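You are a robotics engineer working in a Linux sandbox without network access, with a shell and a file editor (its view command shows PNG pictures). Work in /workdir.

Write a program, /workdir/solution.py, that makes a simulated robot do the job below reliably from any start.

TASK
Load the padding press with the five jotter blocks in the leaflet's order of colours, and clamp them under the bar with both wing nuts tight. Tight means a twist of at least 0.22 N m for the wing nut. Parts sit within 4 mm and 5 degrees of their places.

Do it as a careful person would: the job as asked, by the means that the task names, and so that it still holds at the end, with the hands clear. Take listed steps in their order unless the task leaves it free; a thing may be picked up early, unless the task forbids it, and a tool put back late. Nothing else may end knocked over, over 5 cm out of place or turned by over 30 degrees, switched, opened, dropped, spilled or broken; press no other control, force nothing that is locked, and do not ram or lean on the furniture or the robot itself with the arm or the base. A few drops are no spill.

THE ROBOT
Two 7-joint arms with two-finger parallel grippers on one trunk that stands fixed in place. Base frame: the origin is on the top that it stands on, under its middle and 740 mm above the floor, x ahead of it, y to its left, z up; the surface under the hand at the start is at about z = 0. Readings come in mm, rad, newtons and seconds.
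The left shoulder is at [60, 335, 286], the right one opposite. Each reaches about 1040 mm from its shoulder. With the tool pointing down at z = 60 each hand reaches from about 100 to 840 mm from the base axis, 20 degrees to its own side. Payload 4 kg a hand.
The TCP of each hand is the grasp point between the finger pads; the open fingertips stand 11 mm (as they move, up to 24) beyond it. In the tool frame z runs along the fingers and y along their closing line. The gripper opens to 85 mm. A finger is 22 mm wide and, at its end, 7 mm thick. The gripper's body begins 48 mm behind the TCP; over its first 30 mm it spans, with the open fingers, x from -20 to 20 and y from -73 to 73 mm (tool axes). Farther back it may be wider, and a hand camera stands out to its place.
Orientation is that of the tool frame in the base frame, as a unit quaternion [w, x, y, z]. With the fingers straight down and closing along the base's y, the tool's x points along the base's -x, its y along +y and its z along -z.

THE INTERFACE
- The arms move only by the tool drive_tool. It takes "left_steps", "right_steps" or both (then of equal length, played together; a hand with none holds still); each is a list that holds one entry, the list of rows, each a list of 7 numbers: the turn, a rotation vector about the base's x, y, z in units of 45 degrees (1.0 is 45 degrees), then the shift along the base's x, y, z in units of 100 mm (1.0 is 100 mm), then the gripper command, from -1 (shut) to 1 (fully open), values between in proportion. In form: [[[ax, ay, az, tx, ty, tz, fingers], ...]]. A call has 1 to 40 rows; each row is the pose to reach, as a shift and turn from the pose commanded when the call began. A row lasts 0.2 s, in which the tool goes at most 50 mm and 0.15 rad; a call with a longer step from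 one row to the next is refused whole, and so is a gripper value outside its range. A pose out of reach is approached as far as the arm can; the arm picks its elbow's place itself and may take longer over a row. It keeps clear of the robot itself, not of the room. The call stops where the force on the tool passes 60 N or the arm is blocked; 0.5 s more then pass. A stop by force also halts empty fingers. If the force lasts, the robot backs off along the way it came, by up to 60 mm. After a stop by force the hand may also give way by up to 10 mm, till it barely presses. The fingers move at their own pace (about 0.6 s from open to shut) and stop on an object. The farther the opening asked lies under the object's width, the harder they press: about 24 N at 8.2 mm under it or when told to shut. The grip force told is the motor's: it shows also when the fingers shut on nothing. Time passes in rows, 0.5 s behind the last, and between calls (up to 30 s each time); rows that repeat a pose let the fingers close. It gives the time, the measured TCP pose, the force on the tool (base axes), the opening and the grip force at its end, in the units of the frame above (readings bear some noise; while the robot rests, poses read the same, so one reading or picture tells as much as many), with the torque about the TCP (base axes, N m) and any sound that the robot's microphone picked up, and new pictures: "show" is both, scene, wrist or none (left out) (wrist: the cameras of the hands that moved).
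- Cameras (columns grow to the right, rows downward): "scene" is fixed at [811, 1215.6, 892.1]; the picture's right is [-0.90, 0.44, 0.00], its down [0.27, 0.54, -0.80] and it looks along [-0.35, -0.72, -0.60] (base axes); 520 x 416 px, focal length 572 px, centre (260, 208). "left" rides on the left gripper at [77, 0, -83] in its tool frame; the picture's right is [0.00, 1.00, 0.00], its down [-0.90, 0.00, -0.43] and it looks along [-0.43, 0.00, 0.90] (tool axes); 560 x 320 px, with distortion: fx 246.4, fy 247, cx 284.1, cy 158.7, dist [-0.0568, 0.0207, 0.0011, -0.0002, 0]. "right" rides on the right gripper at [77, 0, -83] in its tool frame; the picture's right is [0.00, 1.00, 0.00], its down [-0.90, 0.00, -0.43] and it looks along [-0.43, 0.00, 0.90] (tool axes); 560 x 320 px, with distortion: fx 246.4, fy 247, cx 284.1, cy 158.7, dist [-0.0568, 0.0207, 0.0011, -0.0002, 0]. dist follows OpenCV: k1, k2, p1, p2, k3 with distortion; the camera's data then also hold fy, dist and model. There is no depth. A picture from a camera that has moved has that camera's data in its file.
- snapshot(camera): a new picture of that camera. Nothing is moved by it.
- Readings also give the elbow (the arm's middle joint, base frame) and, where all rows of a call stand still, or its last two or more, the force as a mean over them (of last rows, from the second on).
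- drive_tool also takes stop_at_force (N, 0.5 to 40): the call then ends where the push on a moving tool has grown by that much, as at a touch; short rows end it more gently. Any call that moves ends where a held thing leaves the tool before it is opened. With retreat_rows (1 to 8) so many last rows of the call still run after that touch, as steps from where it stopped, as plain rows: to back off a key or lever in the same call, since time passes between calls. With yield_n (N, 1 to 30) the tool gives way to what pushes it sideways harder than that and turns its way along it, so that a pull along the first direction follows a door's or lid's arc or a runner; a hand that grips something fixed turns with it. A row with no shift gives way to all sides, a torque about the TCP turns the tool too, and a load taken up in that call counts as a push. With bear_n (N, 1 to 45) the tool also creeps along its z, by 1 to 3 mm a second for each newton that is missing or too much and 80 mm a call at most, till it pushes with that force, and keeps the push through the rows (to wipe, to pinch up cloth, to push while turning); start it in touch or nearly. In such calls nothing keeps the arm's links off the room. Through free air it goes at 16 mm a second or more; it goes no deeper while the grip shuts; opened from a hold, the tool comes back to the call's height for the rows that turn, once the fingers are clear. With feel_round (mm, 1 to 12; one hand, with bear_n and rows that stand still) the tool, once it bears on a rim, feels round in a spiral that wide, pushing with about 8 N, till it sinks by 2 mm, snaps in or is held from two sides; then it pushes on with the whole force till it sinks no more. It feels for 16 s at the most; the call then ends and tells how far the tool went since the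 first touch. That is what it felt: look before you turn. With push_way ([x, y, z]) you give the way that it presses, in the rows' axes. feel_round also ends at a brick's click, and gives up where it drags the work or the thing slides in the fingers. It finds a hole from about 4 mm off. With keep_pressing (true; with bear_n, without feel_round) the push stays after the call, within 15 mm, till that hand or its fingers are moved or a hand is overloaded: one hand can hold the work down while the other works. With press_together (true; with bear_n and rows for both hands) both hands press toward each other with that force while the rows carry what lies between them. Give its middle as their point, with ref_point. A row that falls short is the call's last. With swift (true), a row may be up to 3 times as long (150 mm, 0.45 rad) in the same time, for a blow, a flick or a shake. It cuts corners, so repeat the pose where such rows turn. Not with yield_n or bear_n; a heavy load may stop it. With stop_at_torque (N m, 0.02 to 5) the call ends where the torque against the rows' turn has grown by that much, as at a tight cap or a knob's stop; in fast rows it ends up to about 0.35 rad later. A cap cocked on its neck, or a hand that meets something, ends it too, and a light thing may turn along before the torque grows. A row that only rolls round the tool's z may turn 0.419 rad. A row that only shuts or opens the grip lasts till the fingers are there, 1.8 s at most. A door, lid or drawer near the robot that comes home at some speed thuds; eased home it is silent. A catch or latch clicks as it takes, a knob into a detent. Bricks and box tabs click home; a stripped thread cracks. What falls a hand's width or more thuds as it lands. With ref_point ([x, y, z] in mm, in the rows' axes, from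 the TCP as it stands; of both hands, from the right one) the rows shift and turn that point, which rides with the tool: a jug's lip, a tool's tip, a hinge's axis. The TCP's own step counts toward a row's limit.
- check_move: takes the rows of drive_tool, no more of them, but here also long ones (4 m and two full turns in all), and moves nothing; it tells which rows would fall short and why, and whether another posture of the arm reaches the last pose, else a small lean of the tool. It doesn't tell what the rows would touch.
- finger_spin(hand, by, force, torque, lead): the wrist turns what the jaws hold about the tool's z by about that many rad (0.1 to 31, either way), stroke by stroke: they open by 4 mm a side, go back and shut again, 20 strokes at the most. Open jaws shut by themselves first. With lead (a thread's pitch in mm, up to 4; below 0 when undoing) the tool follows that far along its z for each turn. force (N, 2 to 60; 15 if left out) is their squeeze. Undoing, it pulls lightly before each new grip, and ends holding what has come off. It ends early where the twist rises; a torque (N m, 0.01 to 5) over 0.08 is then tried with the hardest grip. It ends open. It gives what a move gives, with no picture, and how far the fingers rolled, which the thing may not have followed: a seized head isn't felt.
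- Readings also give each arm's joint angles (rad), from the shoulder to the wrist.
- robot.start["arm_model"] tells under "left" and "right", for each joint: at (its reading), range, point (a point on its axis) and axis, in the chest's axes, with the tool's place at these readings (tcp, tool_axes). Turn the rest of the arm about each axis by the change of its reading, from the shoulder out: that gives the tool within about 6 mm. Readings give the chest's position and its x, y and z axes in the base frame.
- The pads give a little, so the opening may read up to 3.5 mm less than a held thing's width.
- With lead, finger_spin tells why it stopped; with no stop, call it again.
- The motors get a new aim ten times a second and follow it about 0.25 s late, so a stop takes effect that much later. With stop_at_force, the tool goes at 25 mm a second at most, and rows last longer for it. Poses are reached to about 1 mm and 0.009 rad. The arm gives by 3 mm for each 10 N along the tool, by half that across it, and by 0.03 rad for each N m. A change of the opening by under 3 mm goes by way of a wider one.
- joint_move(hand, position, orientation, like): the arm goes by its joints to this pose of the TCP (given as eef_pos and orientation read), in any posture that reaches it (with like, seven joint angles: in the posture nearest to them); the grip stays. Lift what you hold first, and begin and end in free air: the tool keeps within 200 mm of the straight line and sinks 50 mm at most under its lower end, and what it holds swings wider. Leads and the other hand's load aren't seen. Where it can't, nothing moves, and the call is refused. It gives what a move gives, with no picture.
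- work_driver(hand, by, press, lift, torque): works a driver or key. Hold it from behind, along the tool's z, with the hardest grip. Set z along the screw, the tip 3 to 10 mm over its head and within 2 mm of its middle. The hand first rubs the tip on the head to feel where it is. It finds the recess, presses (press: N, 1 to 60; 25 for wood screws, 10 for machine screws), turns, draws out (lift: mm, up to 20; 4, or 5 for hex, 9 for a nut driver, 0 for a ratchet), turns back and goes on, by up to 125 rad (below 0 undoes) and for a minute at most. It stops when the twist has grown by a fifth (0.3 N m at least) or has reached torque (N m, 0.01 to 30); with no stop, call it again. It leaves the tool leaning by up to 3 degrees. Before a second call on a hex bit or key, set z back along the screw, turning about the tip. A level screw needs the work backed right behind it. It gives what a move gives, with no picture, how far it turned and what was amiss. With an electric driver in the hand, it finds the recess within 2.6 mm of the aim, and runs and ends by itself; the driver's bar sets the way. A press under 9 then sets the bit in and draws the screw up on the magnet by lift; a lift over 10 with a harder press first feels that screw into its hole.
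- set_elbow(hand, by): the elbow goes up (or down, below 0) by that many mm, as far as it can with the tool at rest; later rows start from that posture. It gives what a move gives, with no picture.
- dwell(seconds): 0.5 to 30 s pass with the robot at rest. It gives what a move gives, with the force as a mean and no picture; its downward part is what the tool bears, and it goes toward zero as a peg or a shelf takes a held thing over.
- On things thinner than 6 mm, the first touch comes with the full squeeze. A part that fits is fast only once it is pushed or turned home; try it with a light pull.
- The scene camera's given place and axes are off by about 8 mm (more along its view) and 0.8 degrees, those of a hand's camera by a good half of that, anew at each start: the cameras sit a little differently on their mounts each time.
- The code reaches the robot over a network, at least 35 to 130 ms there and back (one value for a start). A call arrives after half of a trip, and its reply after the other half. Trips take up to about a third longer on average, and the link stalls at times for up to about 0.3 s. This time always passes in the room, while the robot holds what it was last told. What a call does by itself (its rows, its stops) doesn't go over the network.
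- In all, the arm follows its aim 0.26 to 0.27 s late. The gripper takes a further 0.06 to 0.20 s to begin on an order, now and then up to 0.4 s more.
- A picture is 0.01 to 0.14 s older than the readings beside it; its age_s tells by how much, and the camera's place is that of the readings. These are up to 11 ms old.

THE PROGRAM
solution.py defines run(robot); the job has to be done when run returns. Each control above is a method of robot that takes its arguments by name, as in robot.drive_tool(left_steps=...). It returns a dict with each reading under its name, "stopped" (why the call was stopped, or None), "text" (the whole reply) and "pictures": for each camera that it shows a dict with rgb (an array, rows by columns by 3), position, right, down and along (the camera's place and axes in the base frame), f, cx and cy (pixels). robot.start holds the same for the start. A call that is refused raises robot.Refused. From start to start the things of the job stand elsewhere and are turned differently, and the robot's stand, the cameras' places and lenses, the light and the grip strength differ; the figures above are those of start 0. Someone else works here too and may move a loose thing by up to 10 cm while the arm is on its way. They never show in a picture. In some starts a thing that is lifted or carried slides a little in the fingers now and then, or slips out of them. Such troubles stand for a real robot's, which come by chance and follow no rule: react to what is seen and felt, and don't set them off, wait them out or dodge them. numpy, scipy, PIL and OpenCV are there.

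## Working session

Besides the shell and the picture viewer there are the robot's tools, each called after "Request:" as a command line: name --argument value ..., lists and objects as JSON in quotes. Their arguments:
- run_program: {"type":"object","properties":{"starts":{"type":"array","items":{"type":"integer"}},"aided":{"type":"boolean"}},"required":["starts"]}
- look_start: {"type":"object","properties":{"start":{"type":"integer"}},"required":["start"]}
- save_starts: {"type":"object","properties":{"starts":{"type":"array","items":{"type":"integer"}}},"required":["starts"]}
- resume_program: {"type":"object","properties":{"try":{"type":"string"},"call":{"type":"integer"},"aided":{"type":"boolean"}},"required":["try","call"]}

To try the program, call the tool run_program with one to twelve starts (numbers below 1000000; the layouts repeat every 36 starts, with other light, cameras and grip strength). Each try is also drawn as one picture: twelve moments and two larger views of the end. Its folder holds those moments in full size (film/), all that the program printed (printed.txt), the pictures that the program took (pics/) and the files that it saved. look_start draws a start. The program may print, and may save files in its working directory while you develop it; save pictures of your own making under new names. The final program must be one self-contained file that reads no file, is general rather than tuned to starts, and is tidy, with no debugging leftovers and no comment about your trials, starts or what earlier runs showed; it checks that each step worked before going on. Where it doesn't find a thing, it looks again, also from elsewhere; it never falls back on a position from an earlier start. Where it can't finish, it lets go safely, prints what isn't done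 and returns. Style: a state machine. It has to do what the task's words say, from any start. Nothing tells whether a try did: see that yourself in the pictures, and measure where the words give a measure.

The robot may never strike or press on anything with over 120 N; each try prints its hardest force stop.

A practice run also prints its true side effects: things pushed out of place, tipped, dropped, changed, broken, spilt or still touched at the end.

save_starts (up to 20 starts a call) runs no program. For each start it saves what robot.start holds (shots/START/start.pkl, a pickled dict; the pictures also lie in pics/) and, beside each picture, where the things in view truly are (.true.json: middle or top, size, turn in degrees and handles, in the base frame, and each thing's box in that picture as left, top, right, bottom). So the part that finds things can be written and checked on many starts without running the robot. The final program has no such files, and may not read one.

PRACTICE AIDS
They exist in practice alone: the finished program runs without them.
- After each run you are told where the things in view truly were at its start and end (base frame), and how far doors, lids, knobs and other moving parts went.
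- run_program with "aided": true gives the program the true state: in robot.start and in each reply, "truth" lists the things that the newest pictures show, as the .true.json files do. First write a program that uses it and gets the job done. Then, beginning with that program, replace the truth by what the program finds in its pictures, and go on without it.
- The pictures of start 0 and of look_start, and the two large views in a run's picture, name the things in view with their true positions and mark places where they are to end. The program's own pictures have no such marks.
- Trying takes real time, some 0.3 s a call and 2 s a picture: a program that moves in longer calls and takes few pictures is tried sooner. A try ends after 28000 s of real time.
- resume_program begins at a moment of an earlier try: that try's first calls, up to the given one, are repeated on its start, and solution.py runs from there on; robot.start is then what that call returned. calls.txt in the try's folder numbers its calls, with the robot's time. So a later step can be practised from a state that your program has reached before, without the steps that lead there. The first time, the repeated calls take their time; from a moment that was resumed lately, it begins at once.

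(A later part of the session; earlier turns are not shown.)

```bash
cd /workdir; wc -l src/*.py; cat src/00_head.py src/10_parts.py
```

```text
  102 src/00_head.py
   84 src/10_parts.py
   86 src/20_chain.py
  148 src/22_body.py
  155 src/30_view.py
   81 src/35_fit.py
   96 src/40_find.py
   31 src/42_slab.py
   82 src/44_nut.py
  125 src/46_stray.py
  198 src/50_arm.py
  252 src/60_cell.py
  125 src/70_plan.py
  446 src/80_job.py
 2011 total
"""Load the padding press with five jotter blocks and clamp them with the bar and two wing nuts.

Lengths are in mm, angles in rad, forces in N.  A pose is a 4 x 4 matrix in the base frame.
"""
import collections
import copy
import functools
import itertools

import cv2
import numpy as np
from scipy import ndimage
from scipy.optimize import least_squares
from scipy.spatial.transform import Rotation

HANDS = ("left", "right")
UP = np.array([0.0, 0.0, 1.0])


# ---------------------------------------------------------------- poses

def pose(position=(0, 0, 0), turn=(0, 0, 0)):
    """A pose from a position and a rotation vector."""
    T = np.eye(4)
    T[:3, :3] = Rotation.from_rotvec(turn).as_matrix()
    T[:3, 3] = position
    return T


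def flat(x, y, z=0.0, yaw=0.0):
    """The pose of a thing that lies level."""
    return pose((x, y, z), (0, 0, yaw))


def pointing_down(position, yaw, lean=0.0):
    """A tool pose; the camera is on the side opposite to yaw and a lean lifts it."""
    return flat(*position, yaw) @ pose(turn=(0, np.pi + lean, 0))


def shifted(T, shift):
    T = T.copy()
    T[:3, 3] += shift
    return T


def apply(T, points):
    return np.asarray(points, float) @ T[:3, :3].T + T[:3, 3]


def inverse(T):
    return np.linalg.inv(T)


def yaw_of(T):
    return np.arctan2(T[1, 0], T[0, 0])


def tilt_of(T):
    return np.arccos(np.clip(T[2, 2], -1, 1))


def turn_between(A, B):
    """The rotation vector, in base axes, that takes pose A to pose B."""
    return Rotation.from_matrix(B[:3, :3] @ A[:3, :3].T).as_rotvec()


def apart(A, B):
    """The distance and the angle between two poses."""
    return norm(A[:3, 3] - B[:3, 3]), norm(turn_between(A, B))


def turned_like(T, other):
    """A two-ended thing's pose, taken the way round that is nearer to another pose."""
    return T if T[:3, 0] @ other[:3, 0] >= 0 else T @ flat(0, 0, 0, np.pi)


def wrap(angle, period=2 * np.pi):
    return (angle + period / 2) % period - period / 2


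def norm(v):
    return np.linalg.norm(v, axis=-1)


def unit(v):
    return v / np.maximum(norm(v), 1e-9)[..., None]


def first(option):
    return option[0]


def grid(*axes):
    return np.array(list(itertools.product(*axes)), float)


def spins(axis, angles):
    """Rotation matrices about one unit axis."""
    K = np.cross(np.eye(3), axis)
    s, c = np.sin(angles)[:, None, None], np.cos(angles)[:, None, None]
    return np.eye(3) + s * K + (1 - c) * (K @ K)


# ---------------------------------------------------------------- the things of the job

class Box:
    """A box in a thing's own frame, from its lowest to its highest corner."""

    def __init__(self, low, high, colour=None, holes=()):
        self.low, self.high = np.minimum(low, high) * 1.0, np.maximum(low, high) * 1.0
        self.middle, self.half = (self.low + self.high) / 2, (self.high - self.low) / 2
        self.colour, self.holes = colour, holes

    def corners(self):
        return grid(*zip(self.low, self.high))

    def grown(self, by):
        return Box(self.low - by, self.high + by)

    def spheres(self):
        """Spheres that fill a flat box."""
        radius = self.half[2] + 3
        spans = [np.linspace(6 - half, half - 6, int(half / 8) + 1) for half in self.half[:2]]
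        return np.c_[grid(*spans, [self.middle[2]], [radius])]

    def distance(self, points):
        d = np.abs(points - self.middle) - self.half
        return norm(np.maximum(d, 0)) + np.minimum(d.max(-1), 0)

    def entry(self, eye, ways):
        """How far along each way from the eye the box is met; infinite where it is missed."""
        ways = np.where(np.abs(ways) < 1e-9, 1e-9, ways)
        a, b = (self.low - eye) / ways, (self.high - eye) / ways
        near, far = np.minimum(a, b).max(-1), np.maximum(a, b).min(-1)
        return np.where((near < far) & (far > 0), near, np.inf)

    @functools.lru_cache(maxsize=None)
    def edges(self, step):
        """Points along the edges, each with the edge's direction and its two faces' normals."""
        found = []
        for k in range(3):
            i, j = (k + 1) % 3, (k + 2) % 3
            count = max(int(2 * self.half[k] / step), 1)
            for si, sj in grid((-1, 1), (-1, 1)):
                first, second = si * np.eye(3)[i], sj * np.eye(3)[j]
                for t in (np.arange(count) + 0.5) / count * 2 - 1:
                    offset = (first + second + t * np.eye(3)[k]) * self.half
                    found.append((self.middle + offset, np.eye(3)[k], first, second))
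        for (x, radius), angle in itertools.product(self.holes, np.radians(range(0, 360, 18))):
            out = np.array([np.cos(angle), np.sin(angle), 0])
            found.append(((x, 0, self.high[2]) + radius * out, np.cross(UP, out), UP, -out))
        return np.array(found)


# A loose part's frame lies in the middle of its underside, x along its length.
BLOCK = Box((-55, -27.5, 0), (55, 27.5, 16))
BAR = Box((-100, -24, 0), (100, 24, 18), "brown", holes=[(-80, 5.3), (80, 5.3)])
NUT = Box((-20.5, -9, 0), (20.5, 9, 22))
HUB_TOP, HUB_RADIUS, BORE_RADIUS, PITCH = 10.3, 8.3, 4.1, 1.25
WING = np.array([(8.3, 12.5), (12.5, 21.5), (18.7, 21.5), (20.5, 16.0), (16.0, 5.5), (9.0, 1.0)])
TOPPLED = pose((0, 0, 13.5), (np.radians(121), 0, 0))    # a nut that rests on its wing tips

# The press's frame lies on the bench under its middle; the guides are on its +y side.
PLATE_TOP, GUIDE_TOP, STUD_TOP, STUD_X = 16.0, 94.0, 126.0, 80.0
STACK_FOOT, BAR_TOP, THREAD_TOP = 18.0, 116.0, 122.5
PLATE = Box((-110, -55, 0), (110, 60, PLATE_TOP), "tan")
GUIDES = [Box((s * x0, y0, PLATE_TOP), (s * 66, y1, GUIDE_TOP), "brown")
          for s in (-1, 1) for x0, y0, y1 in ((34, 28.5, 40.4), (56.5, 4, 30))]
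STUDS = [Box((s * STUD_X - 4, -4, PLATE_TOP), (s * STUD_X + 4, 4, STUD_TOP)) for s in (-1, 1)]
PRESS = [PLATE] + GUIDES + STUDS

# Where things may lie and where the arms may go, in the press's frame.
BENCH = Box((-640, -315, -40), (640, 420, 0))
WALLS = [Box((-2000, 505, -900), (2000, 1500, 2000)), Box((750, -2000, -900), (1800, 2000, 2000)),
         Box((-2000, -400, -900), (-820, 2000, 300)), Box((-620, 380, 0), (-320, 525, 30)),
         Box((470, 380, 0), (570, 525, 190))]
LEVEL = Box((-2000, -2000, -100), (2000, 2000, 0))

# The leaflet's frame lies on the bench under the middle of the sheet's lower edge.
SHEET_POSE = pose((0, 0, 6), (np.radians(60), 0, 0))
SHEET = Box((-210, -6, -5), (210, 297, 0))
LEAFLET_ZONE = Box((-400, 30, 0), (400, 525, 268))
LEAFLET_FOOT = Box((-210, 70, 0), (210, 195, 120))
PANELS = grid((188, 55), (-160, -80, 0, 80, 160))[:, ::-1]
STEP_ICONS = [(-55, 254), (25, 254), (105, 254), (185, 254), (-135, 123)]
```

```bash
cd /workdir; cat src/60_cell.py src/70_plan.py
```

```text
# ---------------------------------------------------------------- what is known of the bench

# How a hand meets a part: its lean about the closing line, its place along the part, its turn from square.
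Grasp = collections.namedtuple("Grasp", "lean offset skew", defaults=(0, 0, 0))
LEANS = (0, 0.15, -0.15, 0.3, -0.3, 0.45, -0.45, 0.6, -0.6, 0.75, -0.75, 0.9)


class Part:
    """A loose part of the job."""

    def __init__(self, name, box):
        self.name, self.box, self.width = name, box, 2 * box.half[1]
        self.pose, self.error = None, np.inf    # where it rests and how far off that may be
        self.fitted = False                     # whether it has its place in the press
        self.failed = set()                     # grasps that did not work where it rests

    def seen_at(self, T, error):
        if self.pose is not None:
            T = turned_like(T, self.pose)
        if self.pose is None or apart(T, self.pose)[0] > 35:
            self.failed = set()
        self.pose, self.error = T, error

    def span(self, grasp):
        """The part's width between the pads."""
        return self.width if abs(grasp.skew) < 1 else 2 * self.box.half[0]

    def tool_for(self, grasp):
        """The tool's pose in the part's frame, with the pads just off the ground."""
        tip, sin, cos = fingertip(self.span(grasp)), np.sin(grasp.lean), np.cos(grasp.lean)
        x = grasp.offset + (tip - 5) * sin - 6 * np.clip(grasp.lean / 0.5, -1, 1) * cos
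        return flat(0, 0, 0, grasp.skew) @ pointing_down((x, 0, 2 + tip * cos + 11 * abs(sin)), 0, grasp.lean)


class Slab(Part):
    """A jotter block or the bar."""

    FITTING_GRASPS = (Grasp(), Grasp(0.26, -8), Grasp(-0.15, 5), Grasp(0.4, -14))

    def __init__(self, name, box, level, entry):
        super().__init__(name, box)
        self.seat = flat(0, 0 if box.holes else -0.7, STACK_FOOT + level * BLOCK.high[2])
        self.entry = entry    # the height at which it meets the guides or the studs

    def grasps(self):
        """All grasps, each with its cost."""
        return [(abs(lean) + 1.5 * abs(share), Grasp(lean, share * self.box.half[0]))
                for lean in LEANS for share in (0, -0.35, 0.35, -0.7, 0.7)]

    def sighted(self, view, solids):
        """Its pose on the bench, found anywhere in a close view, or None."""
        T, score = find_slab(view, self.box, solids)
        return T if score > 0.4 else None

    def refined(self, view, T, solids):
        """Its pose from a view just above T, or None."""
        found, _, share, count = fit([view], [self.box], T, (5, 5, 0, 0, 0, 0.1), solids, (8, 5) + FINE)
        note('refined', rel(T, found), '%.2f' % share, count)  # dbg
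        return found if share > 0.65 and count > 12 and shows_colour(view, found, self.box) > 0.6 else None

    def in_hand(self, arm):
        """Its pose in the tool frame, as it may have slid in the fingers."""
        view, T = arm.look(), arm.tool @ arm.hold
        if self.box.holes:
            rims = np.vstack([circle(radius, self.box.high[2], 24) + [(x, 0, 0), (0, 0, 0)] for x, radius in self.box.holes])
            poses = nudged(T, grid(np.arange(-15, 15.1, 0.5), [0], [0], [0]))
            T = poses[outline_match(view, rims, poses).argmax()]
        T, _, share, count = fit([view], [self.box], T, (6, 0, 3, 0, 0.1, 0), reaches=(14, 10, 7, 5) + FINE)
        note('in hand', rel(arm.tool @ arm.hold, T), '%.2f' % share, count)  # dbg
        return inverse(arm.tool) @ T if share > 0.5 else arm.hold


class Nut(Part):
    """A wing nut."""

    FITTING_GRASPS = (Grasp(),)

    def __init__(self):
        super().__init__("wing nut", NUT)
        self.stud = None    # the x of its stud in the press's frame
        self.twist = 0.0    # the torque that it last stood up to

    def grasps(self):
        return [(abs(lean) + 0.8 * abs(skew), Grasp(lean, 0, skew)) for lean in LEANS for skew in (0, -0.35, 0.35, np.pi / 2)]

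    def sighted(self, view, solids):
        found = [fit_nut([view], self.pose, (5, 5, 0))] + find_nuts(view, solids)
        near = [T for T, hub, wings in found if hub + wings > 0.85 and apart(T, self.pose)[0] < 25]
        return near[0] if near else None

    def refined(self, view, T, solids):
        found, hub, wings = fit_nut([view], T, (4, 4, 0), 0.3)
        note('refined', rel(T, found), '%.2f %.2f' % (hub, wings))  # dbg
        return found if hub > 0.45 and hub + wings > 0.75 else None

    def in_hand(self, arm):
        view, T = arm.look(), arm.tool @ arm.hold
        view.hidden[:] = 0
        found, hub, wings = fit_nut([view], T, (4, 0, 0), 0)
        note('in hand', rel(T, found), '%.2f %.2f' % (hub, wings))  # dbg
        return arm.hold


class Cell:
    """The robot and what it knows of the things around it."""

    def __init__(self, robot):
        self.robot, self.readings = robot, robot.start
        self.rng = np.random.default_rng(0)
        self.arms = [Arm(self, name) for name in HANDS]
        self.busy = None    # the arm that travelled last
        self.press = self.leaflet = None
        self.slabs, self.nuts = [], [Nut(), Nut()]
        self.spots = grid(range(-620, 621, 40), range(-300, 401, 40), [10])
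        self.promise = np.exp(-(norm(self.spots / (480, 260, np.inf))) ** 2)    # of finding a part at each spot
        self.decoys = []    # places where something only looked like a nut

    @property
    def parts(self):
        return self.slabs + self.nuts

    def call(self, control, **arguments):
        try:
            self.readings = getattr(self.robot, control)(**arguments)
        except self.robot.Refused as refusal:
            raise Setback(f"{control} was refused: {refusal}") from None
        return self.readings

    def picture(self, camera):
        return self.robot.snapshot(camera=camera)["pictures"][camera]

    def view_of(self, picture, T=None, error=0.025):
        view = View(picture, told_pose(picture) if T is None else T, error)
        view.hide(np.vstack([MAST] + [arm.spheres() for arm in self.arms]))
        return view

    def scene(self):
        return self.view_of(self.picture("scene"))

    def room(self):
        """The solids that the arms give a wide berth."""
        if self.press is None:
            return []
        return [(self.press, wall) for wall in WALLS] + (self.easel() or [(self.press, LEAFLET_ZONE)])

    def easel(self):
        return [] if self.leaflet is None else [(self.leaflet @ SHEET_POSE, SHEET), (self.leaflet, LEAFLET_FOOT)]

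    def things(self, without=None):
        """The solids that the hands may come close to."""
        press = [] if self.press is None else [(self.press, box) for box in PRESS]
        return press + [(part.pose, part.box) for part in self.parts if part.pose is not None and part is not without]

    def clutter(self, view, parts):
        """The press, the leaflet and some parts, grown by as much as a view may misplace them."""
        solids = [(self.press, box) for box in PRESS] + [(part.pose, part.box) for part in parts if part.pose is not None]
        return ([(T, box.grown(view.error * apart(T, view.pose)[0])) for T, box in solids]
                + [(T, box.grown(8 + view.error * apart(T, view.pose)[0])) for T, box in self.easel()])

    def fitted(self):
        return [part for part in self.parts if part.fitted]

    def free_studs(self):
        return [stud for stud in (-STUD_X, STUD_X) if all(nut.stud != stud for nut in self.nuts if nut.fitted)]

    def on_bench(self, T):
        return BENCH.distance(apply(inverse(self.press), T[:3, 3] * (1, 1, 0))) < 20

    def lose(self, part, near):
        """Forget where a part is, and expect it around a point."""
        part.pose, part.error, part.fitted = None, np.inf, False
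        self.expect(near, 130, 3.0)
        self.expect(near, 500, 0.1)

    def expect(self, near, spread, weight):
        self.promise += weight * np.exp(-0.5 * (norm((apply(self.press, self.spots) - near)[:, :2]) / spread) ** 2)

    def searches(self, camera):
        """Which spots a camera shows well enough to find a nut there."""
        spots = apply(self.press, self.spots)
        close = norm(spots - camera.eye) < 390
        close[close] = camera.sees(spots[close], self.things()[:3] + self.easel(), 14)
        return close

    def notice(self, view):
        """Take note of the loose parts in a view."""
        self.notice_slabs(view)
        self.promise[self.searches(view)] *= 0.15
        self.notice_nuts(view)
        note('known', *['%s(%d %d %d|%d)' % (p.name[:2], *p.pose[:2, 3], np.degrees(yaw_of(p.pose)), min(p.error, 99)) for p in self.parts if p.pose is not None and not p.fitted])  # dbg

    def notice_slabs(self, view):
        solids = self.clutter(view, self.fitted())
        for slab in self.slabs:
            if slab.fitted or any(arm.held is slab for arm in self.arms):
                continue
            if slab.pose is not None and shows_colour(view.without(solids), slab.pose, slab.box, unseen=1) < 0.1:
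                self.lose(slab, slab.pose[:3, 3])
            T, score = find_slab(view, slab.box, solids)
            slab.error *= 1.1
            if score > 0.5 and self.on_bench(T):
                error = view.error * apart(T, view.pose)[0] / score ** 2
                if error < slab.error:
                    slab.seen_at(T, error)

    def notice_nuts(self, view):
        loose = [nut for nut in self.nuts if not nut.fitted and all(arm.held is not nut for arm in self.arms)]
        for T, hub, wings in find_nuts(view, self.clutter(view, self.slabs + self.fitted())) if loose else ():
            distance = apart(T, view.pose)[0]
            if hub < 0.45 or not self.on_bench(T) or any(apart(T, decoy)[0] < 12 for decoy in self.decoys):
                continue
            known = [nut for nut in loose if nut.pose is not None and apart(nut.pose, T)[0] < 25]
            nut = (known or [nut for nut in loose if nut.pose is None] or [None])[0]
            if hub + wings > 0.9 and distance < 440 and nut and view.error * distance < nut.error:
                nut.seen_at(T, view.error * distance)
            elif not known:
                self.expect(T[:3, 3], 25, 2.0 * hub)

    def look_around(self, aims, gain, arms=None):
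        """A view from the most gainful of some aims, each a point, a distance, a yaw and a lean."""
        options, found = [], []
        for arm in arms or self.arms:
            for T in (arm.aimed_at(*aim) for aim in aims):
                if 225 < norm(T[:3, 3] - arm.chain.hand * T[:3, 2] - arm.chain.shoulder) < 720:
                    options.append((gain(arm.camera_at(T)) * (0.75 if self.busy is arm.other else 1), arm, T))
        options.sort(key=first, reverse=True)
        spaces = {arm: arm.space() for arm in self.arms}
        for worth, arm, T in options:
            if worth <= 0 or len(found) == 10:
                break
            reach = arm.reach([T], spaces[arm], 30, 20)
            if reach:
                found.append((0.15 * reach.cost - worth / options[0][0] + self.rng.uniform(0, 0.02), reach))
        for _, reach in sorted(found, key=first)[:3]:
            try:
                reach.arm.travel(reach)
                return reach.arm.look()
            except Setback as setback:
                print(f"Another viewpoint is tried, as {setback}.")
        raise Setback("no viewpoint can be reached")

    def look_for_parts(self):
        """Look where a missing part is most likely to be."""
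        yaws = np.radians(range(0, 360, 45))
        centres = grid(range(-540, 541, 120), (-220, -100, 20, 140, 260), [0])
        nearby = np.exp(-0.5 * (norm(centres[:, None] - self.spots) / 110) ** 2) @ self.promise
        chosen = apply(self.press, centres[np.argsort(-nearby * self.rng.uniform(0.5, 1, len(centres)))[:10]])
        aims = [(centre, distance, yaw, 0.25) for centre in chosen for yaw in yaws for distance in (270, 340)]
        view = self.look_around(aims, lambda camera: self.promise[self.searches(camera)].sum())
        self.notice(view)


# ---------------------------------------------------------------- planning grasps

ENDS = (np.eye(4), flat(0, 0, 0, np.pi))
GAPES = (14, 7)         # how much wider than a part the fingers open
DETOUR = 1.5            # what it costs to lay a part down and pick it up afresh
HOVER = 150.0           # the height of a part's underside as it comes over the press
NUT_GRIP, NUT_GAPE = 25.7, 52.0    # the TCP's height over a nut's underside; an opening that clears its wings

# A way to pick a part up: the reach, the tool's pose in the part's frame, the opening, and arm, grasp and end.
Pick = collections.namedtuple("Pick", "cost reach tool opening key")
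# A turn of the hand about a stud: the reach down to its start, and how far it can go.
Turn = collections.namedtuple("Turn", "cost reach angle")


def cheapest(options):
    return min((option for option in options if option), key=first, default=None)


def way_up(T):
    """The way off the bench from a grasp: straight up, then back along the fingers."""
    low = shifted(T, 35 * UP)
    return [T, low, shifted(low, -38 * T[:3, 2]), shifted(low, -75 * T[:3, 2])]


def plan_seat(arm, slab, hold):
    """The reach that seats a slab held in a certain way, and its pose then; or None."""
    space = arm.space(hand_spheres(slab.width + 9), slab)
    heights = np.linspace(0, HOVER - slab.seat[2, 3], 5)
    options = []
    for end in ENDS:
        seat = arm.press @ slab.seat @ end
        reach = arm.reach([shifted(seat @ inverse(hold), height * UP) for height in heights], space)
        options.append(reach and (reach.cost, reach, seat))
    return cheapest(options)


def over_stud(arm, stud, height, yaw):
    """The tool pose that grips a nut whose underside is at a height on a stud."""
    return pointing_down(apply(arm.press, (stud, 0, height + NUT_GRIP)), yaw)


def plan_turn(arm, nut, stud, height, yaws, angle):
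    """The best of some starts for a clockwise turn about a stud, or None."""
    space, options = arm.space(hand_spheres(NUT_GAPE), nut), []
    for yaw in yaws:
        path = [over_stud(arm, stud, height + rise, yaw) for rise in (0, 22, 45)]
        Q, swing = arm.chain.postures(path[0])
        alive, turned, room, track = np.ones(len(Q), bool), np.zeros(len(Q)), np.full(len(Q), 60.0), []
        for done in np.linspace(0, angle, int(angle / 0.3) + 2) if len(Q) else ():
            Q, settled = arm.chain.settle(Q, over_stud(arm, stud, height, yaw - done), 3)
            wide, close = space.gaps(Q)
            alive &= settled & (wide > 10) & (close > 0.5) & (arm.chain.slack(Q) > 0.2)
            if not alive.any():
                break
            turned[alive], room[alive] = done, np.minimum(room, wide)[alive]
            track.append(np.where(alive[:, None], Q, track[-1]) if track else Q)
        for k in np.flatnonzero(turned > 0.5):
            postures = np.array(track)[:, k]
            top = arm.chain.settle(postures[0], path[-1])[0]
            cost = (4 * (angle - turned[k]) + (60 - room[k]) / 25 + 0.12 * norm(top[0] - arm.joints)
                    + 0.5 * abs(postures[len(postures) // 2, 2]) + 0.3 * swing[k] + 0.2 * abs(postures[:, 6].mean()))
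            if space.clearance(top)[0] > 7:
                options.append(Turn(cost, Reach(cost, arm, path, np.vstack([postures[::-1], top])), turned[k]))
    return cheapest(options)


def fitters(cell, part):
    """The arms and grasps with which a part can be fitted to the press, and what each costs."""
    found = []
    for arm in cell.arms:
        for rank, grasp in enumerate(part.FITTING_GRASPS):
            if isinstance(part, Slab):
                plan = plan_seat(arm, part, inverse(part.tool_for(grasp)))
            else:
                plan = cheapest(plan_turn(arm, part, stud, THREAD_TOP, np.radians(range(0, 360, 60)), np.pi)
                                for stud in cell.free_studs())
            if plan:
                found.append((plan[0] + 0.5 * rank, arm, grasp))
    return found


def plan_pick(part, T, choices, enough):
    """The best pick of a part at T among the first few choices that work; each is a cost, an arm and a grasp."""
    spaces, options = {}, {}
    for (extra, arm, grasp), gape, end in itertools.product(sorted(choices, key=first), GAPES, (0, 1)):
        key, opening = (arm, grasp, end), part.span(grasp) + gape
        if key in options or key in part.failed or arm in part.failed:
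            continue
        if (arm, opening) not in spaces:
            spaces[arm, opening] = arm.space(hand_spheres(opening), part)
        space, tool = spaces[arm, opening], ENDS[end] @ part.tool_for(grasp)
        path = way_up(T @ tool)
        reach = arm.reach(path, space)
        if reach and box_gaps(placed(path[-1] @ inverse(tool), part.box.spheres()), space.things) > 0:
            cost = extra + reach.cost + (GAPES[0] - gape) / 4 + 0.5 * (arm.cell.busy is arm.other)
            options[key] = Pick(cost, reach, tool, opening, key)
            if len(options) >= enough:
                break
    return cheapest(options.values())


def plan_put_down(arm, choices):
    """A reach that lays the held part on a free spot from which one of the choices can fit it, and that spot."""
    cell, part = arm.cell, arm.held
    lays = [flat(*spot, yaw) for spot in apply(cell.press, grid(range(-500, 501, 50), range(-200, 300, 45), [0]))
            for yaw in np.radians(range(0, 360, 45))]
    spots, shapes = np.array(lays)[:, :3, 3], np.array([placed(T, part.box.spheres()[::3]) for T in lays])
    bases = np.vstack([MAST] + [pedestal(each.chain) for each in cell.arms])
    room = np.minimum(box_gaps(shapes, cell.things()) - 40, np.minimum(box_gaps(shapes, cell.room()), gaps(shapes, bases)) - 60)
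    off_range = {each: np.maximum(np.abs(norm((spots - each.chain.shoulder)[:, :2]) - 470) - 150, 0) for each in cell.arms}
    rank = (norm(spots - arm.tool[:3, 3]) + 0.5 * norm(spots - cell.press[:3, 3]) - 2 * np.minimum(room, 50)
            + 3 * off_range[arm] + 5 * np.min([off_range[each] + 30 * (each is not arm) for _, each, _ in choices], 0))
    space, options = arm.space(hand_spheres(arm.width + GAPES[0])), []
    for k in [k for k in np.argsort(rank + cell.rng.uniform(0, 60, len(rank))) if room[k] > 0][:400]:
        reach = arm.reach(way_up(lays[k] @ inverse(arm.hold)), space, -6, 15)
        onward = reach and plan_pick(part, lays[k], choices, 1)
        if onward:
            options.append((reach.cost + 1.5 * onward.cost + rank[k] / 300, reach, lays[k]))
        if len(options) == 10:
            break
    if not options:
        raise Setback(f"there is no free spot for the {part.name}")
    return cheapest(options)[1:]
```

```bash
cd /workdir; cat src/80_job.py
```

```text
# ---------------------------------------------------------------- the state machine

SNUG, TIGHT = 0.2, 0.35    # N m: a nut bears on the bar; it is tight with room to spare
MOST_SETBACKS = 30


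class Job:
    """Each state does one step, checks it and returns the next state."""

    def __init__(self, robot):
        self.cell = Cell(robot)
        self.part = None        # the part in hand or next to fetch
        self.choices = None     # the arms and grasps that can fit it
        self.plan = None        # how it is to be picked
        self.surveyed = False
        self.setbacks = 0

    def run(self, state):
        while state:
            checkpoint(self, state)  # dbg
            try:
                state = state()
            except Setback as setback:
                print(f"Setback: {setback}.")
                note('SETBACK', setback)  # dbg
                self.setbacks += 1
                state = self.back_off if self.setbacks < MOST_SETBACKS else self.give_up

    def take_stock(self):
        """Choose the next step from what is known."""
        cell = self.cell
        if cell.press is None:
            return self.locate_press
        if not cell.slabs:
            return self.read_leaflet
        if any(arm.press is None for arm in cell.arms):
            return self.calibrate
        if any(arm.held for arm in cell.arms):
            return self.put_down
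        if not self.surveyed:
            return self.survey
        started = [nut for nut in cell.nuts if nut.fitted]
        if any(nut.pose[2, 3] > BAR_TOP + 1.5 and not nut.twist for nut in started):
            return self.turn_nut
        waiting = [part for part in cell.parts if not part.fitted]
        if not waiting:
            return self.turn_nut if any(nut.twist < TIGHT for nut in started) else self.finish
        if isinstance(waiting[0], Nut):
            waiting.sort(key=lambda nut: nut.pose is None)
        self.part = waiting[0]
        return self.search if self.part.pose is None else self.plan_fetch

    def back_off(self):
        """Lift the hand that was at work, if it is low."""
        arm = self.cell.busy
        if arm:
            if not arm.held and arm.opening < 1:
                arm.grip(min(arm.width + 12 if arm.width > 25 else NUT_GAPE, 85))
            if arm.tool[2, 3] < 190:
                path = way_up(arm.tool)
                arm.drive((path[1], 40), (path[-1], 80))
        return self.take_stock

    # ---- getting to know the bench

    def locate_press(self):
        cell = self.cell
        views = [cell.view_of(picture) for picture in cell.robot.start["pictures"].values()]
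        for arm in cell.arms:
            arm.drive((shifted(arm.tool, max(380 - arm.tool[2, 3], 0) * UP), 150))
        senses = [-np.sign(arm.joints[6]) for arm in cell.arms]
        for _ in range(3):
            cell.press = find_press(views)
            if cell.press is not None:
                return self.take_stock
            for arm, sense in zip(cell.arms, senses):
                q = np.r_[arm.joints[:6], np.clip(arm.joints[6] + 1.6 * sense, -2.9, 2.9)]
                arm.follow([q], arm.chain.tool_at(q))
                views.append(arm.look())
            views.append(cell.scene())
        raise Setback("the press is not to be seen")

    def read_leaflet(self):
        cell, steps, visited = self.cell, {}, []
        guess, _ = find_leaflet(cell.scene(), cell.press)

        def gain(camera):
            icons = apply(guess, on_sheet(np.array(STEP_ICONS)))
            around = apply(guess, on_sheet(grid(range(-240, 241, 80), (20, 150, 290))))
            wanted = np.array([1 if step in steps else 3 for step in range(len(icons))])
            facing = np.minimum(unit(camera.eye - icons) @ (guess @ SHEET_POSE)[:3, 2], 0.8)
            worth = (camera.sees(icons, border=15) * wanted * facing).sum() * (1 + camera.sees(around).mean())
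            return worth * np.prod([1 - 0.7 * np.exp(-norm(camera.eye - eye) / 100) for eye in visited])

        for _ in range(6):
            aims = [(apply(guess, on_sheet([(x, 170)]))[0], distance, yaw_of(guess) + np.radians(yaw), lean)
                    for x in (-90, 0, 90) for distance in (370, 470) for yaw in range(0, 181, 30) for lean in (0, -0.25, -0.5)]
            view = cell.look_around(aims, gain)
            visited.append(view.eye)
            leaflet, score = find_leaflet(view, cell.press)
            found = read_steps(view, leaflet) if score > 1.0 else {}
            note('leaflet', rel(cell.press, leaflet), '%.2f' % score, found)  # dbg
            if found:
                guess = cell.leaflet = leaflet
                steps.update(found)
            if len(set(steps.values())) == len(STEP_ICONS):
                order = [steps[step] for step in sorted(steps)]
                print("The leaflet's order:", ", ".join(order))
                cell.slabs = [Slab(f"{colour} block", Box(BLOCK.low, BLOCK.high, colour), level, GUIDE_TOP)
                              for level, colour in enumerate(order)] + [Slab("bar", BAR, len(order), STUD_TOP)]
                return self.take_stock
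        raise Setback("the leaflet cannot be read")

    def calibrate(self):
        """Find how an arm's camera sits on its mount, and the press exactly, from views all round it."""
        cell = self.cell
        arm = min((arm for arm in cell.arms if arm.press is None), key=lambda arm: arm is not cell.busy)
        middle, corners = apply(cell.press, (0, 10, 50)), apply(cell.press, np.vstack([box.corners() for box in PRESS]))
        quarters = np.arange(4) * np.pi / 2 + cell.rng.uniform(-0.2, 0.2)
        views, sense = [], np.sign(arm.joints[6] * arm.chain.signs[6])
        for quarter in yaw_of(arm.tool) + np.pi + sense * quarters:
            aims = [(middle, distance, quarter + turn, lean) for turn in (0, -0.35, 0.35, -0.7, 0.7)
                    for distance in (240, 290, 340) for lean in (0, 0.25, -0.2)]

            def gain(camera):
                alike = max([(camera.pose[:3, 0] @ view.pose[:3, 0]) for view in views] + [0])
                return camera.sees(corners).mean() * (1 - 0.5 * alike) - norm(camera.eye - middle) / 1000

            views.append(cell.look_around(aims, gain, [arm]))
        press, change, share, count = fit(views, PRESS, cell.press, (20, 20, 0, 0, 0, 0.15), mount_spread=(4, 4, 7, 0.01, 0.01, 0.01))
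        note('calib', arm.name, rel(np.eye(4), press), rel(np.eye(4), change), '%.2f' % share, count)  # dbg
        if share < 0.65 or count < 400:
            again = find_press(views)
            cell.press = cell.press if again is None else again
            raise Setback(f"the {arm.name} camera's views of the press do not agree")
        cell.press = arm.press = press
        arm.mount = arm.mount @ change
        for view in views:
            view.error = 0.008
            cell.notice(view)
        return self.take_stock

    def survey(self):
        """Find all parts before anything is moved."""
        cell = self.cell
        cell.notice_slabs(cell.scene())
        for _ in range(10):
            if all(part.pose is not None for part in cell.parts):
                break
            cell.look_for_parts()
        self.surveyed = True
        return self.take_stock

    def search(self):
        cell, kind = self.cell, [self.part] if isinstance(self.part, Slab) else self.cell.nuts
        cell.notice_slabs(cell.scene())
        for _ in range(8):
            if any(part.pose is not None and not part.fitted for part in kind):
                return self.take_stock
            cell.look_for_parts()
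        cell.decoys.clear()
        self.setbacks += 5
        raise Setback(f"the {self.part.name} is not to be found")

    # ---- fetching a part

    def plan_fetch(self):
        """Plan a grasp that can fit the part, or else one that can move it to a better spot."""
        cell, part = self.cell, self.part
        self.choices = fitters(cell, part)
        if not self.choices:
            self.setbacks += 10
            raise Setback(f"no arm can bring the {part.name} to its place")
        self.plan = plan_pick(part, part.pose, self.choices, 8)
        detour = cheapest(self.choices)[0] + DETOUR
        if not self.plan or self.plan.cost > detour:
            others = [(detour + cost, arm, grasp) for cost, grasp in part.grasps() for arm in cell.arms]
            self.plan = cheapest([self.plan, plan_pick(part, part.pose, others, 8)])
        if self.plan:
            note('plan', part.name, self.plan.key[0].name, *self.plan.key[1], self.plan.key[2], '%.1f' % self.plan.cost, self.plan.opening)  # dbg
            return self.approach
        aims = [(part.pose[:3, 3], distance, yaw, lean) for distance in (220, 300) for lean in (0, 0.3) for yaw in np.radians(range(0, 360, 30))]
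        part.error, part.failed = np.inf, set()
        outline = apply(part.pose, part.box.grown(20).corners())
        cell.notice(cell.look_around(aims, lambda camera: camera.sees(outline, cell.things(part)).mean() * cell.rng.uniform(0.8, 1)))
        raise Setback(f"no grasp reaches the {part.name}")

    def approach(self):
        """Hover over the part and see where it really is."""
        cell, part, plan = self.cell, self.part, self.plan
        arm, expected = plan.reach.arm, part.pose
        arm.grip(plan.opening)
        part.failed.add(arm)
        arm.travel(plan.reach)
        part.failed.remove(arm)
        view = arm.look()
        T = part.sighted(view, cell.clutter(view, cell.fitted()))
        if T is None:
            part.failed.add(plan.key)
            cell.decoys.append(expected)
            cell.lose(part, expected[:3, 3])
            cell.notice(view)
            raise Setback(f"the {part.name} is not where it was seen")
        part.seen_at(T, 0.0)
        cell.notice(view)
        part.seen_at(turned_like(T, expected), 2.0)
        distance, angle = apart(part.pose, expected)
        note('hover', rel(expected, part.pose))  # dbg
        space = arm.space(hand_spheres(plan.opening), part)
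        if distance > 12 or angle > 0.2 or not arm.reach(way_up(part.pose @ plan.tool), space, 0, 5):
            return self.plan_fetch
        return self.pick

    def pick(self):
        cell, part, plan = self.cell, self.part, self.plan
        arm = plan.reach.arm
        part.failed.add(plan.key)
        arm.move(way_up(part.pose @ plan.tool)[1], 120)
        view = arm.look()
        T = part.refined(view, part.pose, cell.things(part))
        if T is None:
            raise Setback(f"the {part.name} does not lie as it did a moment ago")
        path = way_up(T @ plan.tool)
        arm.move(shifted(path[0], 22 * UP), 100, 1.5)
        arm.lower((shifted(path[0], 4 * UP), 25), (path[0], 10), force=5)
        if apart(arm.tool, path[0])[0] > 3:
            raise Setback(f"the fingers do not get down beside the {part.name}")
        hold = inverse(arm.tool) @ T
        arm.grip(0)
        if abs(arm.width - part.span(plan.key[1])) > 3.5:
            arm.grip(plan.opening)
            raise Setback(f"the fingers did not close on the {part.name}")
        hold[1, 3] = 0
        arm.held, arm.hold, part.pose, part.error, part.failed = part, hold, None, np.inf, set()
        if not arm.drive((path[1], 60), (path[-1], 120)):
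            raise Setback(f"the {part.name} does not come up freely")
        if all(choice[1:] != plan.key[:2] for choice in self.choices):
            return self.put_down
        return self.seat_slab if isinstance(part, Slab) else self.start_nut

    def put_down(self):
        """Lay the held part on a free spot, to be picked up afresh."""
        cell = self.cell
        arm = next(arm for arm in cell.arms if arm.held)
        part = arm.held
        arm.hold = part.in_hand(arm)
        reach, spot = plan_put_down(arm, self.choices)
        note('put down at', rel(np.eye(4), spot))  # dbg
        arm.travel(reach)
        arm.hold = part.in_hand(arm)
        path = way_up(spot @ inverse(arm.hold))
        arm.move(path[1], 100)
        arm.lower((shifted(path[0], 5 * UP), 25), (shifted(path[0], -6 * UP), 6))
        if arm.tool[2, 3] > path[0][2, 3] + 8:
            raise Setback(f"something is in the way of the {part.name}")
        arm.let_go(arm.width + GAPES[0])
        part.seen_at(spot, 5.0)
        arm.drive((path[1], 60), (path[-1], 120))
        return self.take_stock

    # ---- loading the press

    def seat_slab(self):
        slab, arm = self.part, self.plan.reach.arm
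        plan = plan_seat(arm, slab, arm.hold)
        if not plan:
            return self.put_down
        _, reach, seat = plan
        arm.travel(reach)

        def at(height, aside=(0, 0)):
            return seat @ pose((*aside, height - seat[2, 3])) @ inverse(arm.hold)

        arm.hold = slab.in_hand(arm)
        space = arm.space(hand_spheres(slab.width + 9), slab)
        if not arm.reach([at(seat[2, 3]), at(slab.entry), at(HOVER)], space, 0, 5):
            return self.put_down
        for aside in ((0, 0), (0, 0), (0.8, 0), (-0.8, 0), (0, 0.8), (0, -0.8), (1.6, 0), (-1.6, 0)):
            arm.move(at(slab.entry + 7, aside), 80)
            arm.hold = slab.in_hand(arm)
            arm.move(at(slab.entry + 3, aside), 30, 0.4)
            arm.lower((at(slab.entry - 4, aside), 4), (at(seat[2, 3] + 4, aside), 50), (at(seat[2, 3] - 3, aside), 4))
            note('lowered', rel(arm.press, arm.tool @ arm.hold))  # dbg
            if (arm.tool @ arm.hold)[2, 3] < seat[2, 3] + 2.5:
                arm.let_go(slab.width + 9)
                slab.pose = seat
                arm.drive((shifted(arm.tool, 20 * UP), 50), (at(HOVER + 20), 100))
                return self.check_slab
        arm.move(at(HOVER), 80)
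        raise Setback(f"the {slab.name} does not go into the press")

    def check_slab(self):
        cell, slab, arm = self.cell, self.part, self.plan.reach.arm
        view = arm.look()
        T, _, share, count = fit([view], [slab.box], slab.pose, (3, 3, 1, 0.02, 0.02, 0.05), cell.things(slab), (5,) + FINE)
        distance, angle = apart(T, slab.pose)
        note('RESULT', slab.name, rel(arm.press, T), '%.2f' % share, count, '%.2f' % shows_colour(view, T, slab.box))  # dbg
        if share < 0.5 or distance > 3.5 or angle > 0.07 or shows_colour(view, T, slab.box) < 0.5:
            cell.lose(slab, slab.pose[:3, 3])
            raise Setback(f"the {slab.name} does not sit right")
        slab.fitted = True
        return self.take_stock

    # ---- clamping

    def start_nut(self):
        """Set the held nut on a stud and turn it till its thread holds."""
        cell, nut, arm = self.cell, self.part, self.plan.reach.arm
        turns = [(plan_turn(arm, nut, stud, THREAD_TOP, np.radians(range(0, 360, 30)), 4.7), stud) for stud in cell.free_studs()]
        turn, stud = min((option for option in turns if option[0]), key=lambda option: option[0].cost, default=(None, None))
        if not turn:
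            return self.put_down
        arm.travel(turn.reach)
        start = turn.reach.path[0] @ inverse(nut.tool_for(Grasp()))
        arm.hold = turned_like(nut.in_hand(arm), inverse(nut.tool_for(Grasp())))

        def at(height, aside):
            return start @ pose((aside, 0, height - start[2, 3])) @ inverse(arm.hold)

        for aside in (0, 1.2, -1.2):
            arm.move(at(STUD_TOP + 3, aside), 50, 0.4)
            arm.lower((at(THREAD_TOP - 4, aside), 3))
            touch = (arm.tool @ arm.hold)[2, 3]
            if touch > THREAD_TOP + 1.5:
                arm.play([(np.zeros(3), np.zeros(3))] * 2, bear_n=6, feel_round=3)
            felt = (arm.tool @ arm.hold)[2, 3]  # dbg
            arm.roll(turn.angle, step=0.16, bear_n=5)
            low = arm.tool
            arm.drive((shifted(low, 6 * UP), 3), stop_at_force=8)
            note('engage', '%.1f %.1f %.1f %.1f' % (touch, felt, (low @ arm.hold)[2, 3], (arm.tool @ arm.hold)[2, 3]), arm.reading('ft_force'))  # dbg
            if arm.tool[2, 3] < low[2, 3] + 2.5 and (low @ arm.hold)[2, 3] < STUD_TOP:
                height = min((arm.tool @ arm.hold)[2, 3], THREAD_TOP)
                nut.pose = flat(*apply(arm.press, (stud, 0, height)), yaw_of(arm.tool) + np.pi)
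                nut.stud, nut.fitted, nut.twist = stud, True, 0.0
                arm.let_go(NUT_GAPE)
                arm.drive((shifted(arm.tool, 45 * UP), 80))
                return self.take_stock
            arm.drive((shifted(arm.tool, 8 * UP), 30))
            arm.roll(-turn.angle)
        arm.drive((shifted(arm.tool, 40 * UP), 80))
        raise Setback("the nut does not catch the thread")

    def turn_nut(self):
        """Turn the slacker nut; the bar stays level, as neither is tightened before both are down."""
        cell = self.cell
        started = [nut for nut in cell.nuts if nut.fitted]
        nut = min(started, key=lambda nut: (nut.twist, -nut.pose[2, 3]))
        others = [other for other in started if other is not nut]
        floor = BAR_TOP - 5 if others else BAR_TOP + 1
        limit = TIGHT if others and others[0].twist else SNUG
        arms = cell.arms
        for _ in range(2):
            yaws, expected = yaw_of(nut.pose) + np.array([0, np.pi]), nut.pose
            turns = [plan_turn(arm, nut, nut.stud, nut.pose[2, 3], yaws, np.pi) for arm in arms]
            turn = cheapest(turn and turn._replace(cost=turn.cost + 1.5 * (turn.reach.arm is not cell.busy)) for turn in turns)
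            if not turn:
                raise Setback("no arm can turn the nut")
            arms = arm, = [turn.reach.arm]
            arm.grip(NUT_GAPE)
            arm.travel(turn.reach)
            self.see_on_stud(arm, nut)
            if apart(nut.pose, expected)[1] < 0.2:
                break
        before, yaw = nut.pose, yaw_of(turned_like(nut.pose, turn.reach.path[0] @ ENDS[1]))
        while self.stroke(arm, nut, yaw, turn.angle, limit) and nut.pose[2, 3] > floor:
            arm.roll(-turn.angle)
        arm.drive((shifted(arm.tool, 45 * UP), 80))
        self.see_on_stud(arm, nut)
        if apart(nut.pose, before)[1] > 0.1 or before[2, 3] - nut.pose[2, 3] > 0.3:
            for other in others:
                other.twist = min(other.twist, SNUG)
        if others and nut.pose[2, 3] <= floor:
            self.setbacks += 10
            raise Setback("the nut turns on without getting tight")
        return self.take_stock

    def see_on_stud(self, arm, nut):
        """See how far a nut on its stud is turned."""
        T, hub, wings = fit_nut([arm.look()], nut.pose, (3, 3, 0))
        note('on stud', rel(nut.pose, T), '%.2f %.2f' % (hub, wings))  # dbg
        if hub < 0.4:
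            self.cell.lose(nut, nut.pose[:3, 3])
            raise Setback("the nut is gone from its stud")
        turn = wrap(yaw_of(T) - yaw_of(nut.pose), np.pi)
        nut.pose = nut.pose @ flat(0, 0, turn / (2 * np.pi) * PITCH, turn)

    @staticmethod
    def stroke(arm, nut, yaw, angle, limit):
        """Grip a nut, turn it till it twice resists a torque, and let go; tells whether it ran for half a turn."""
        height = nut.pose[2, 3]
        arm.move(over_stud(arm, nut.stud, height, yaw), 60, 0.7)
        idle = arm.reading("moment")[2]
        arm.grip(0)
        if abs(arm.width - nut.width) > 3.5:
            raise Setback("the fingers did not close on the nut's hub")
        step = 0.08 if height < BAR_TOP + 1.3 or nut.twist else 0.25
        start, stops, done, borne = yaw_of(arm.tool), [], 0.0, 0.0
        nut.twist = 0.0
        while done < angle - 0.15 and len(stops) < 6 and not nut.twist:
            arm.roll(angle - done, (angle - done) / (2 * np.pi) * PITCH, step, stop_at_torque=max(limit - borne, 0.12))
            done = (start - yaw_of(arm.tool) + 1) % (2 * np.pi) - 1
            borne = max(arm.reading("moment")[2] - idle, 0)
            if "torque" not in (arm.cell.readings["stopped"] or ""):
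                break
            if stops and done - stops[-1] < 0.15:
                nut.twist = limit
            stops.append(done)
        nut.pose = flat(*nut.pose[:2, 3], height - done / (2 * np.pi) * PITCH, yaw - done)
        note('STROKE', nut.stud, 'h %.2f done %.2f twist %.2f borne %.2f' % (nut.pose[2, 3], done, nut.twist, borne), np.array(stops))  # dbg
        arm.grip(NUT_GAPE)
        return not stops and done > np.pi - 0.15

    # ---- ending

    def clear_hands(self):
        for arm in self.cell.arms:
            try:
                if arm.tool[2, 3] < 260:
                    arm.drive((shifted(arm.tool, (260 - arm.tool[2, 3]) * UP), 100))
            except Setback as setback:
                print(f"The {arm.name} hand is not lifted: {setback}.")

    def finish(self):
        self.clear_hands()
        print(f"Done: the blocks are clamped under the bar, and both nuts resist {TIGHT} N m.")

    def give_up(self):
        cell = self.cell
        for arm in cell.arms:
            for step in (self.put_down, lambda: arm.lower((shifted(arm.tool, -arm.tool[2, 3] * UP), 100)), lambda: arm.let_go(85)):
                try:
                    if arm.held:
                        step()
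                except Setback as setback:
                    print(f"Setback: {setback}.")
        self.clear_hands()
        undone = [f"the {part.name} is not in its place" for part in cell.parts if not part.fitted]
        undone += ["a wing nut is not tight" for nut in cell.nuts if nut.fitted and nut.twist < TIGHT]
        print("Not done:", "; ".join(undone if cell.slabs else ["nothing is loaded"]) + ".")


def run(robot):
    job = Job(robot)
    job.run(job.take_stock)
```

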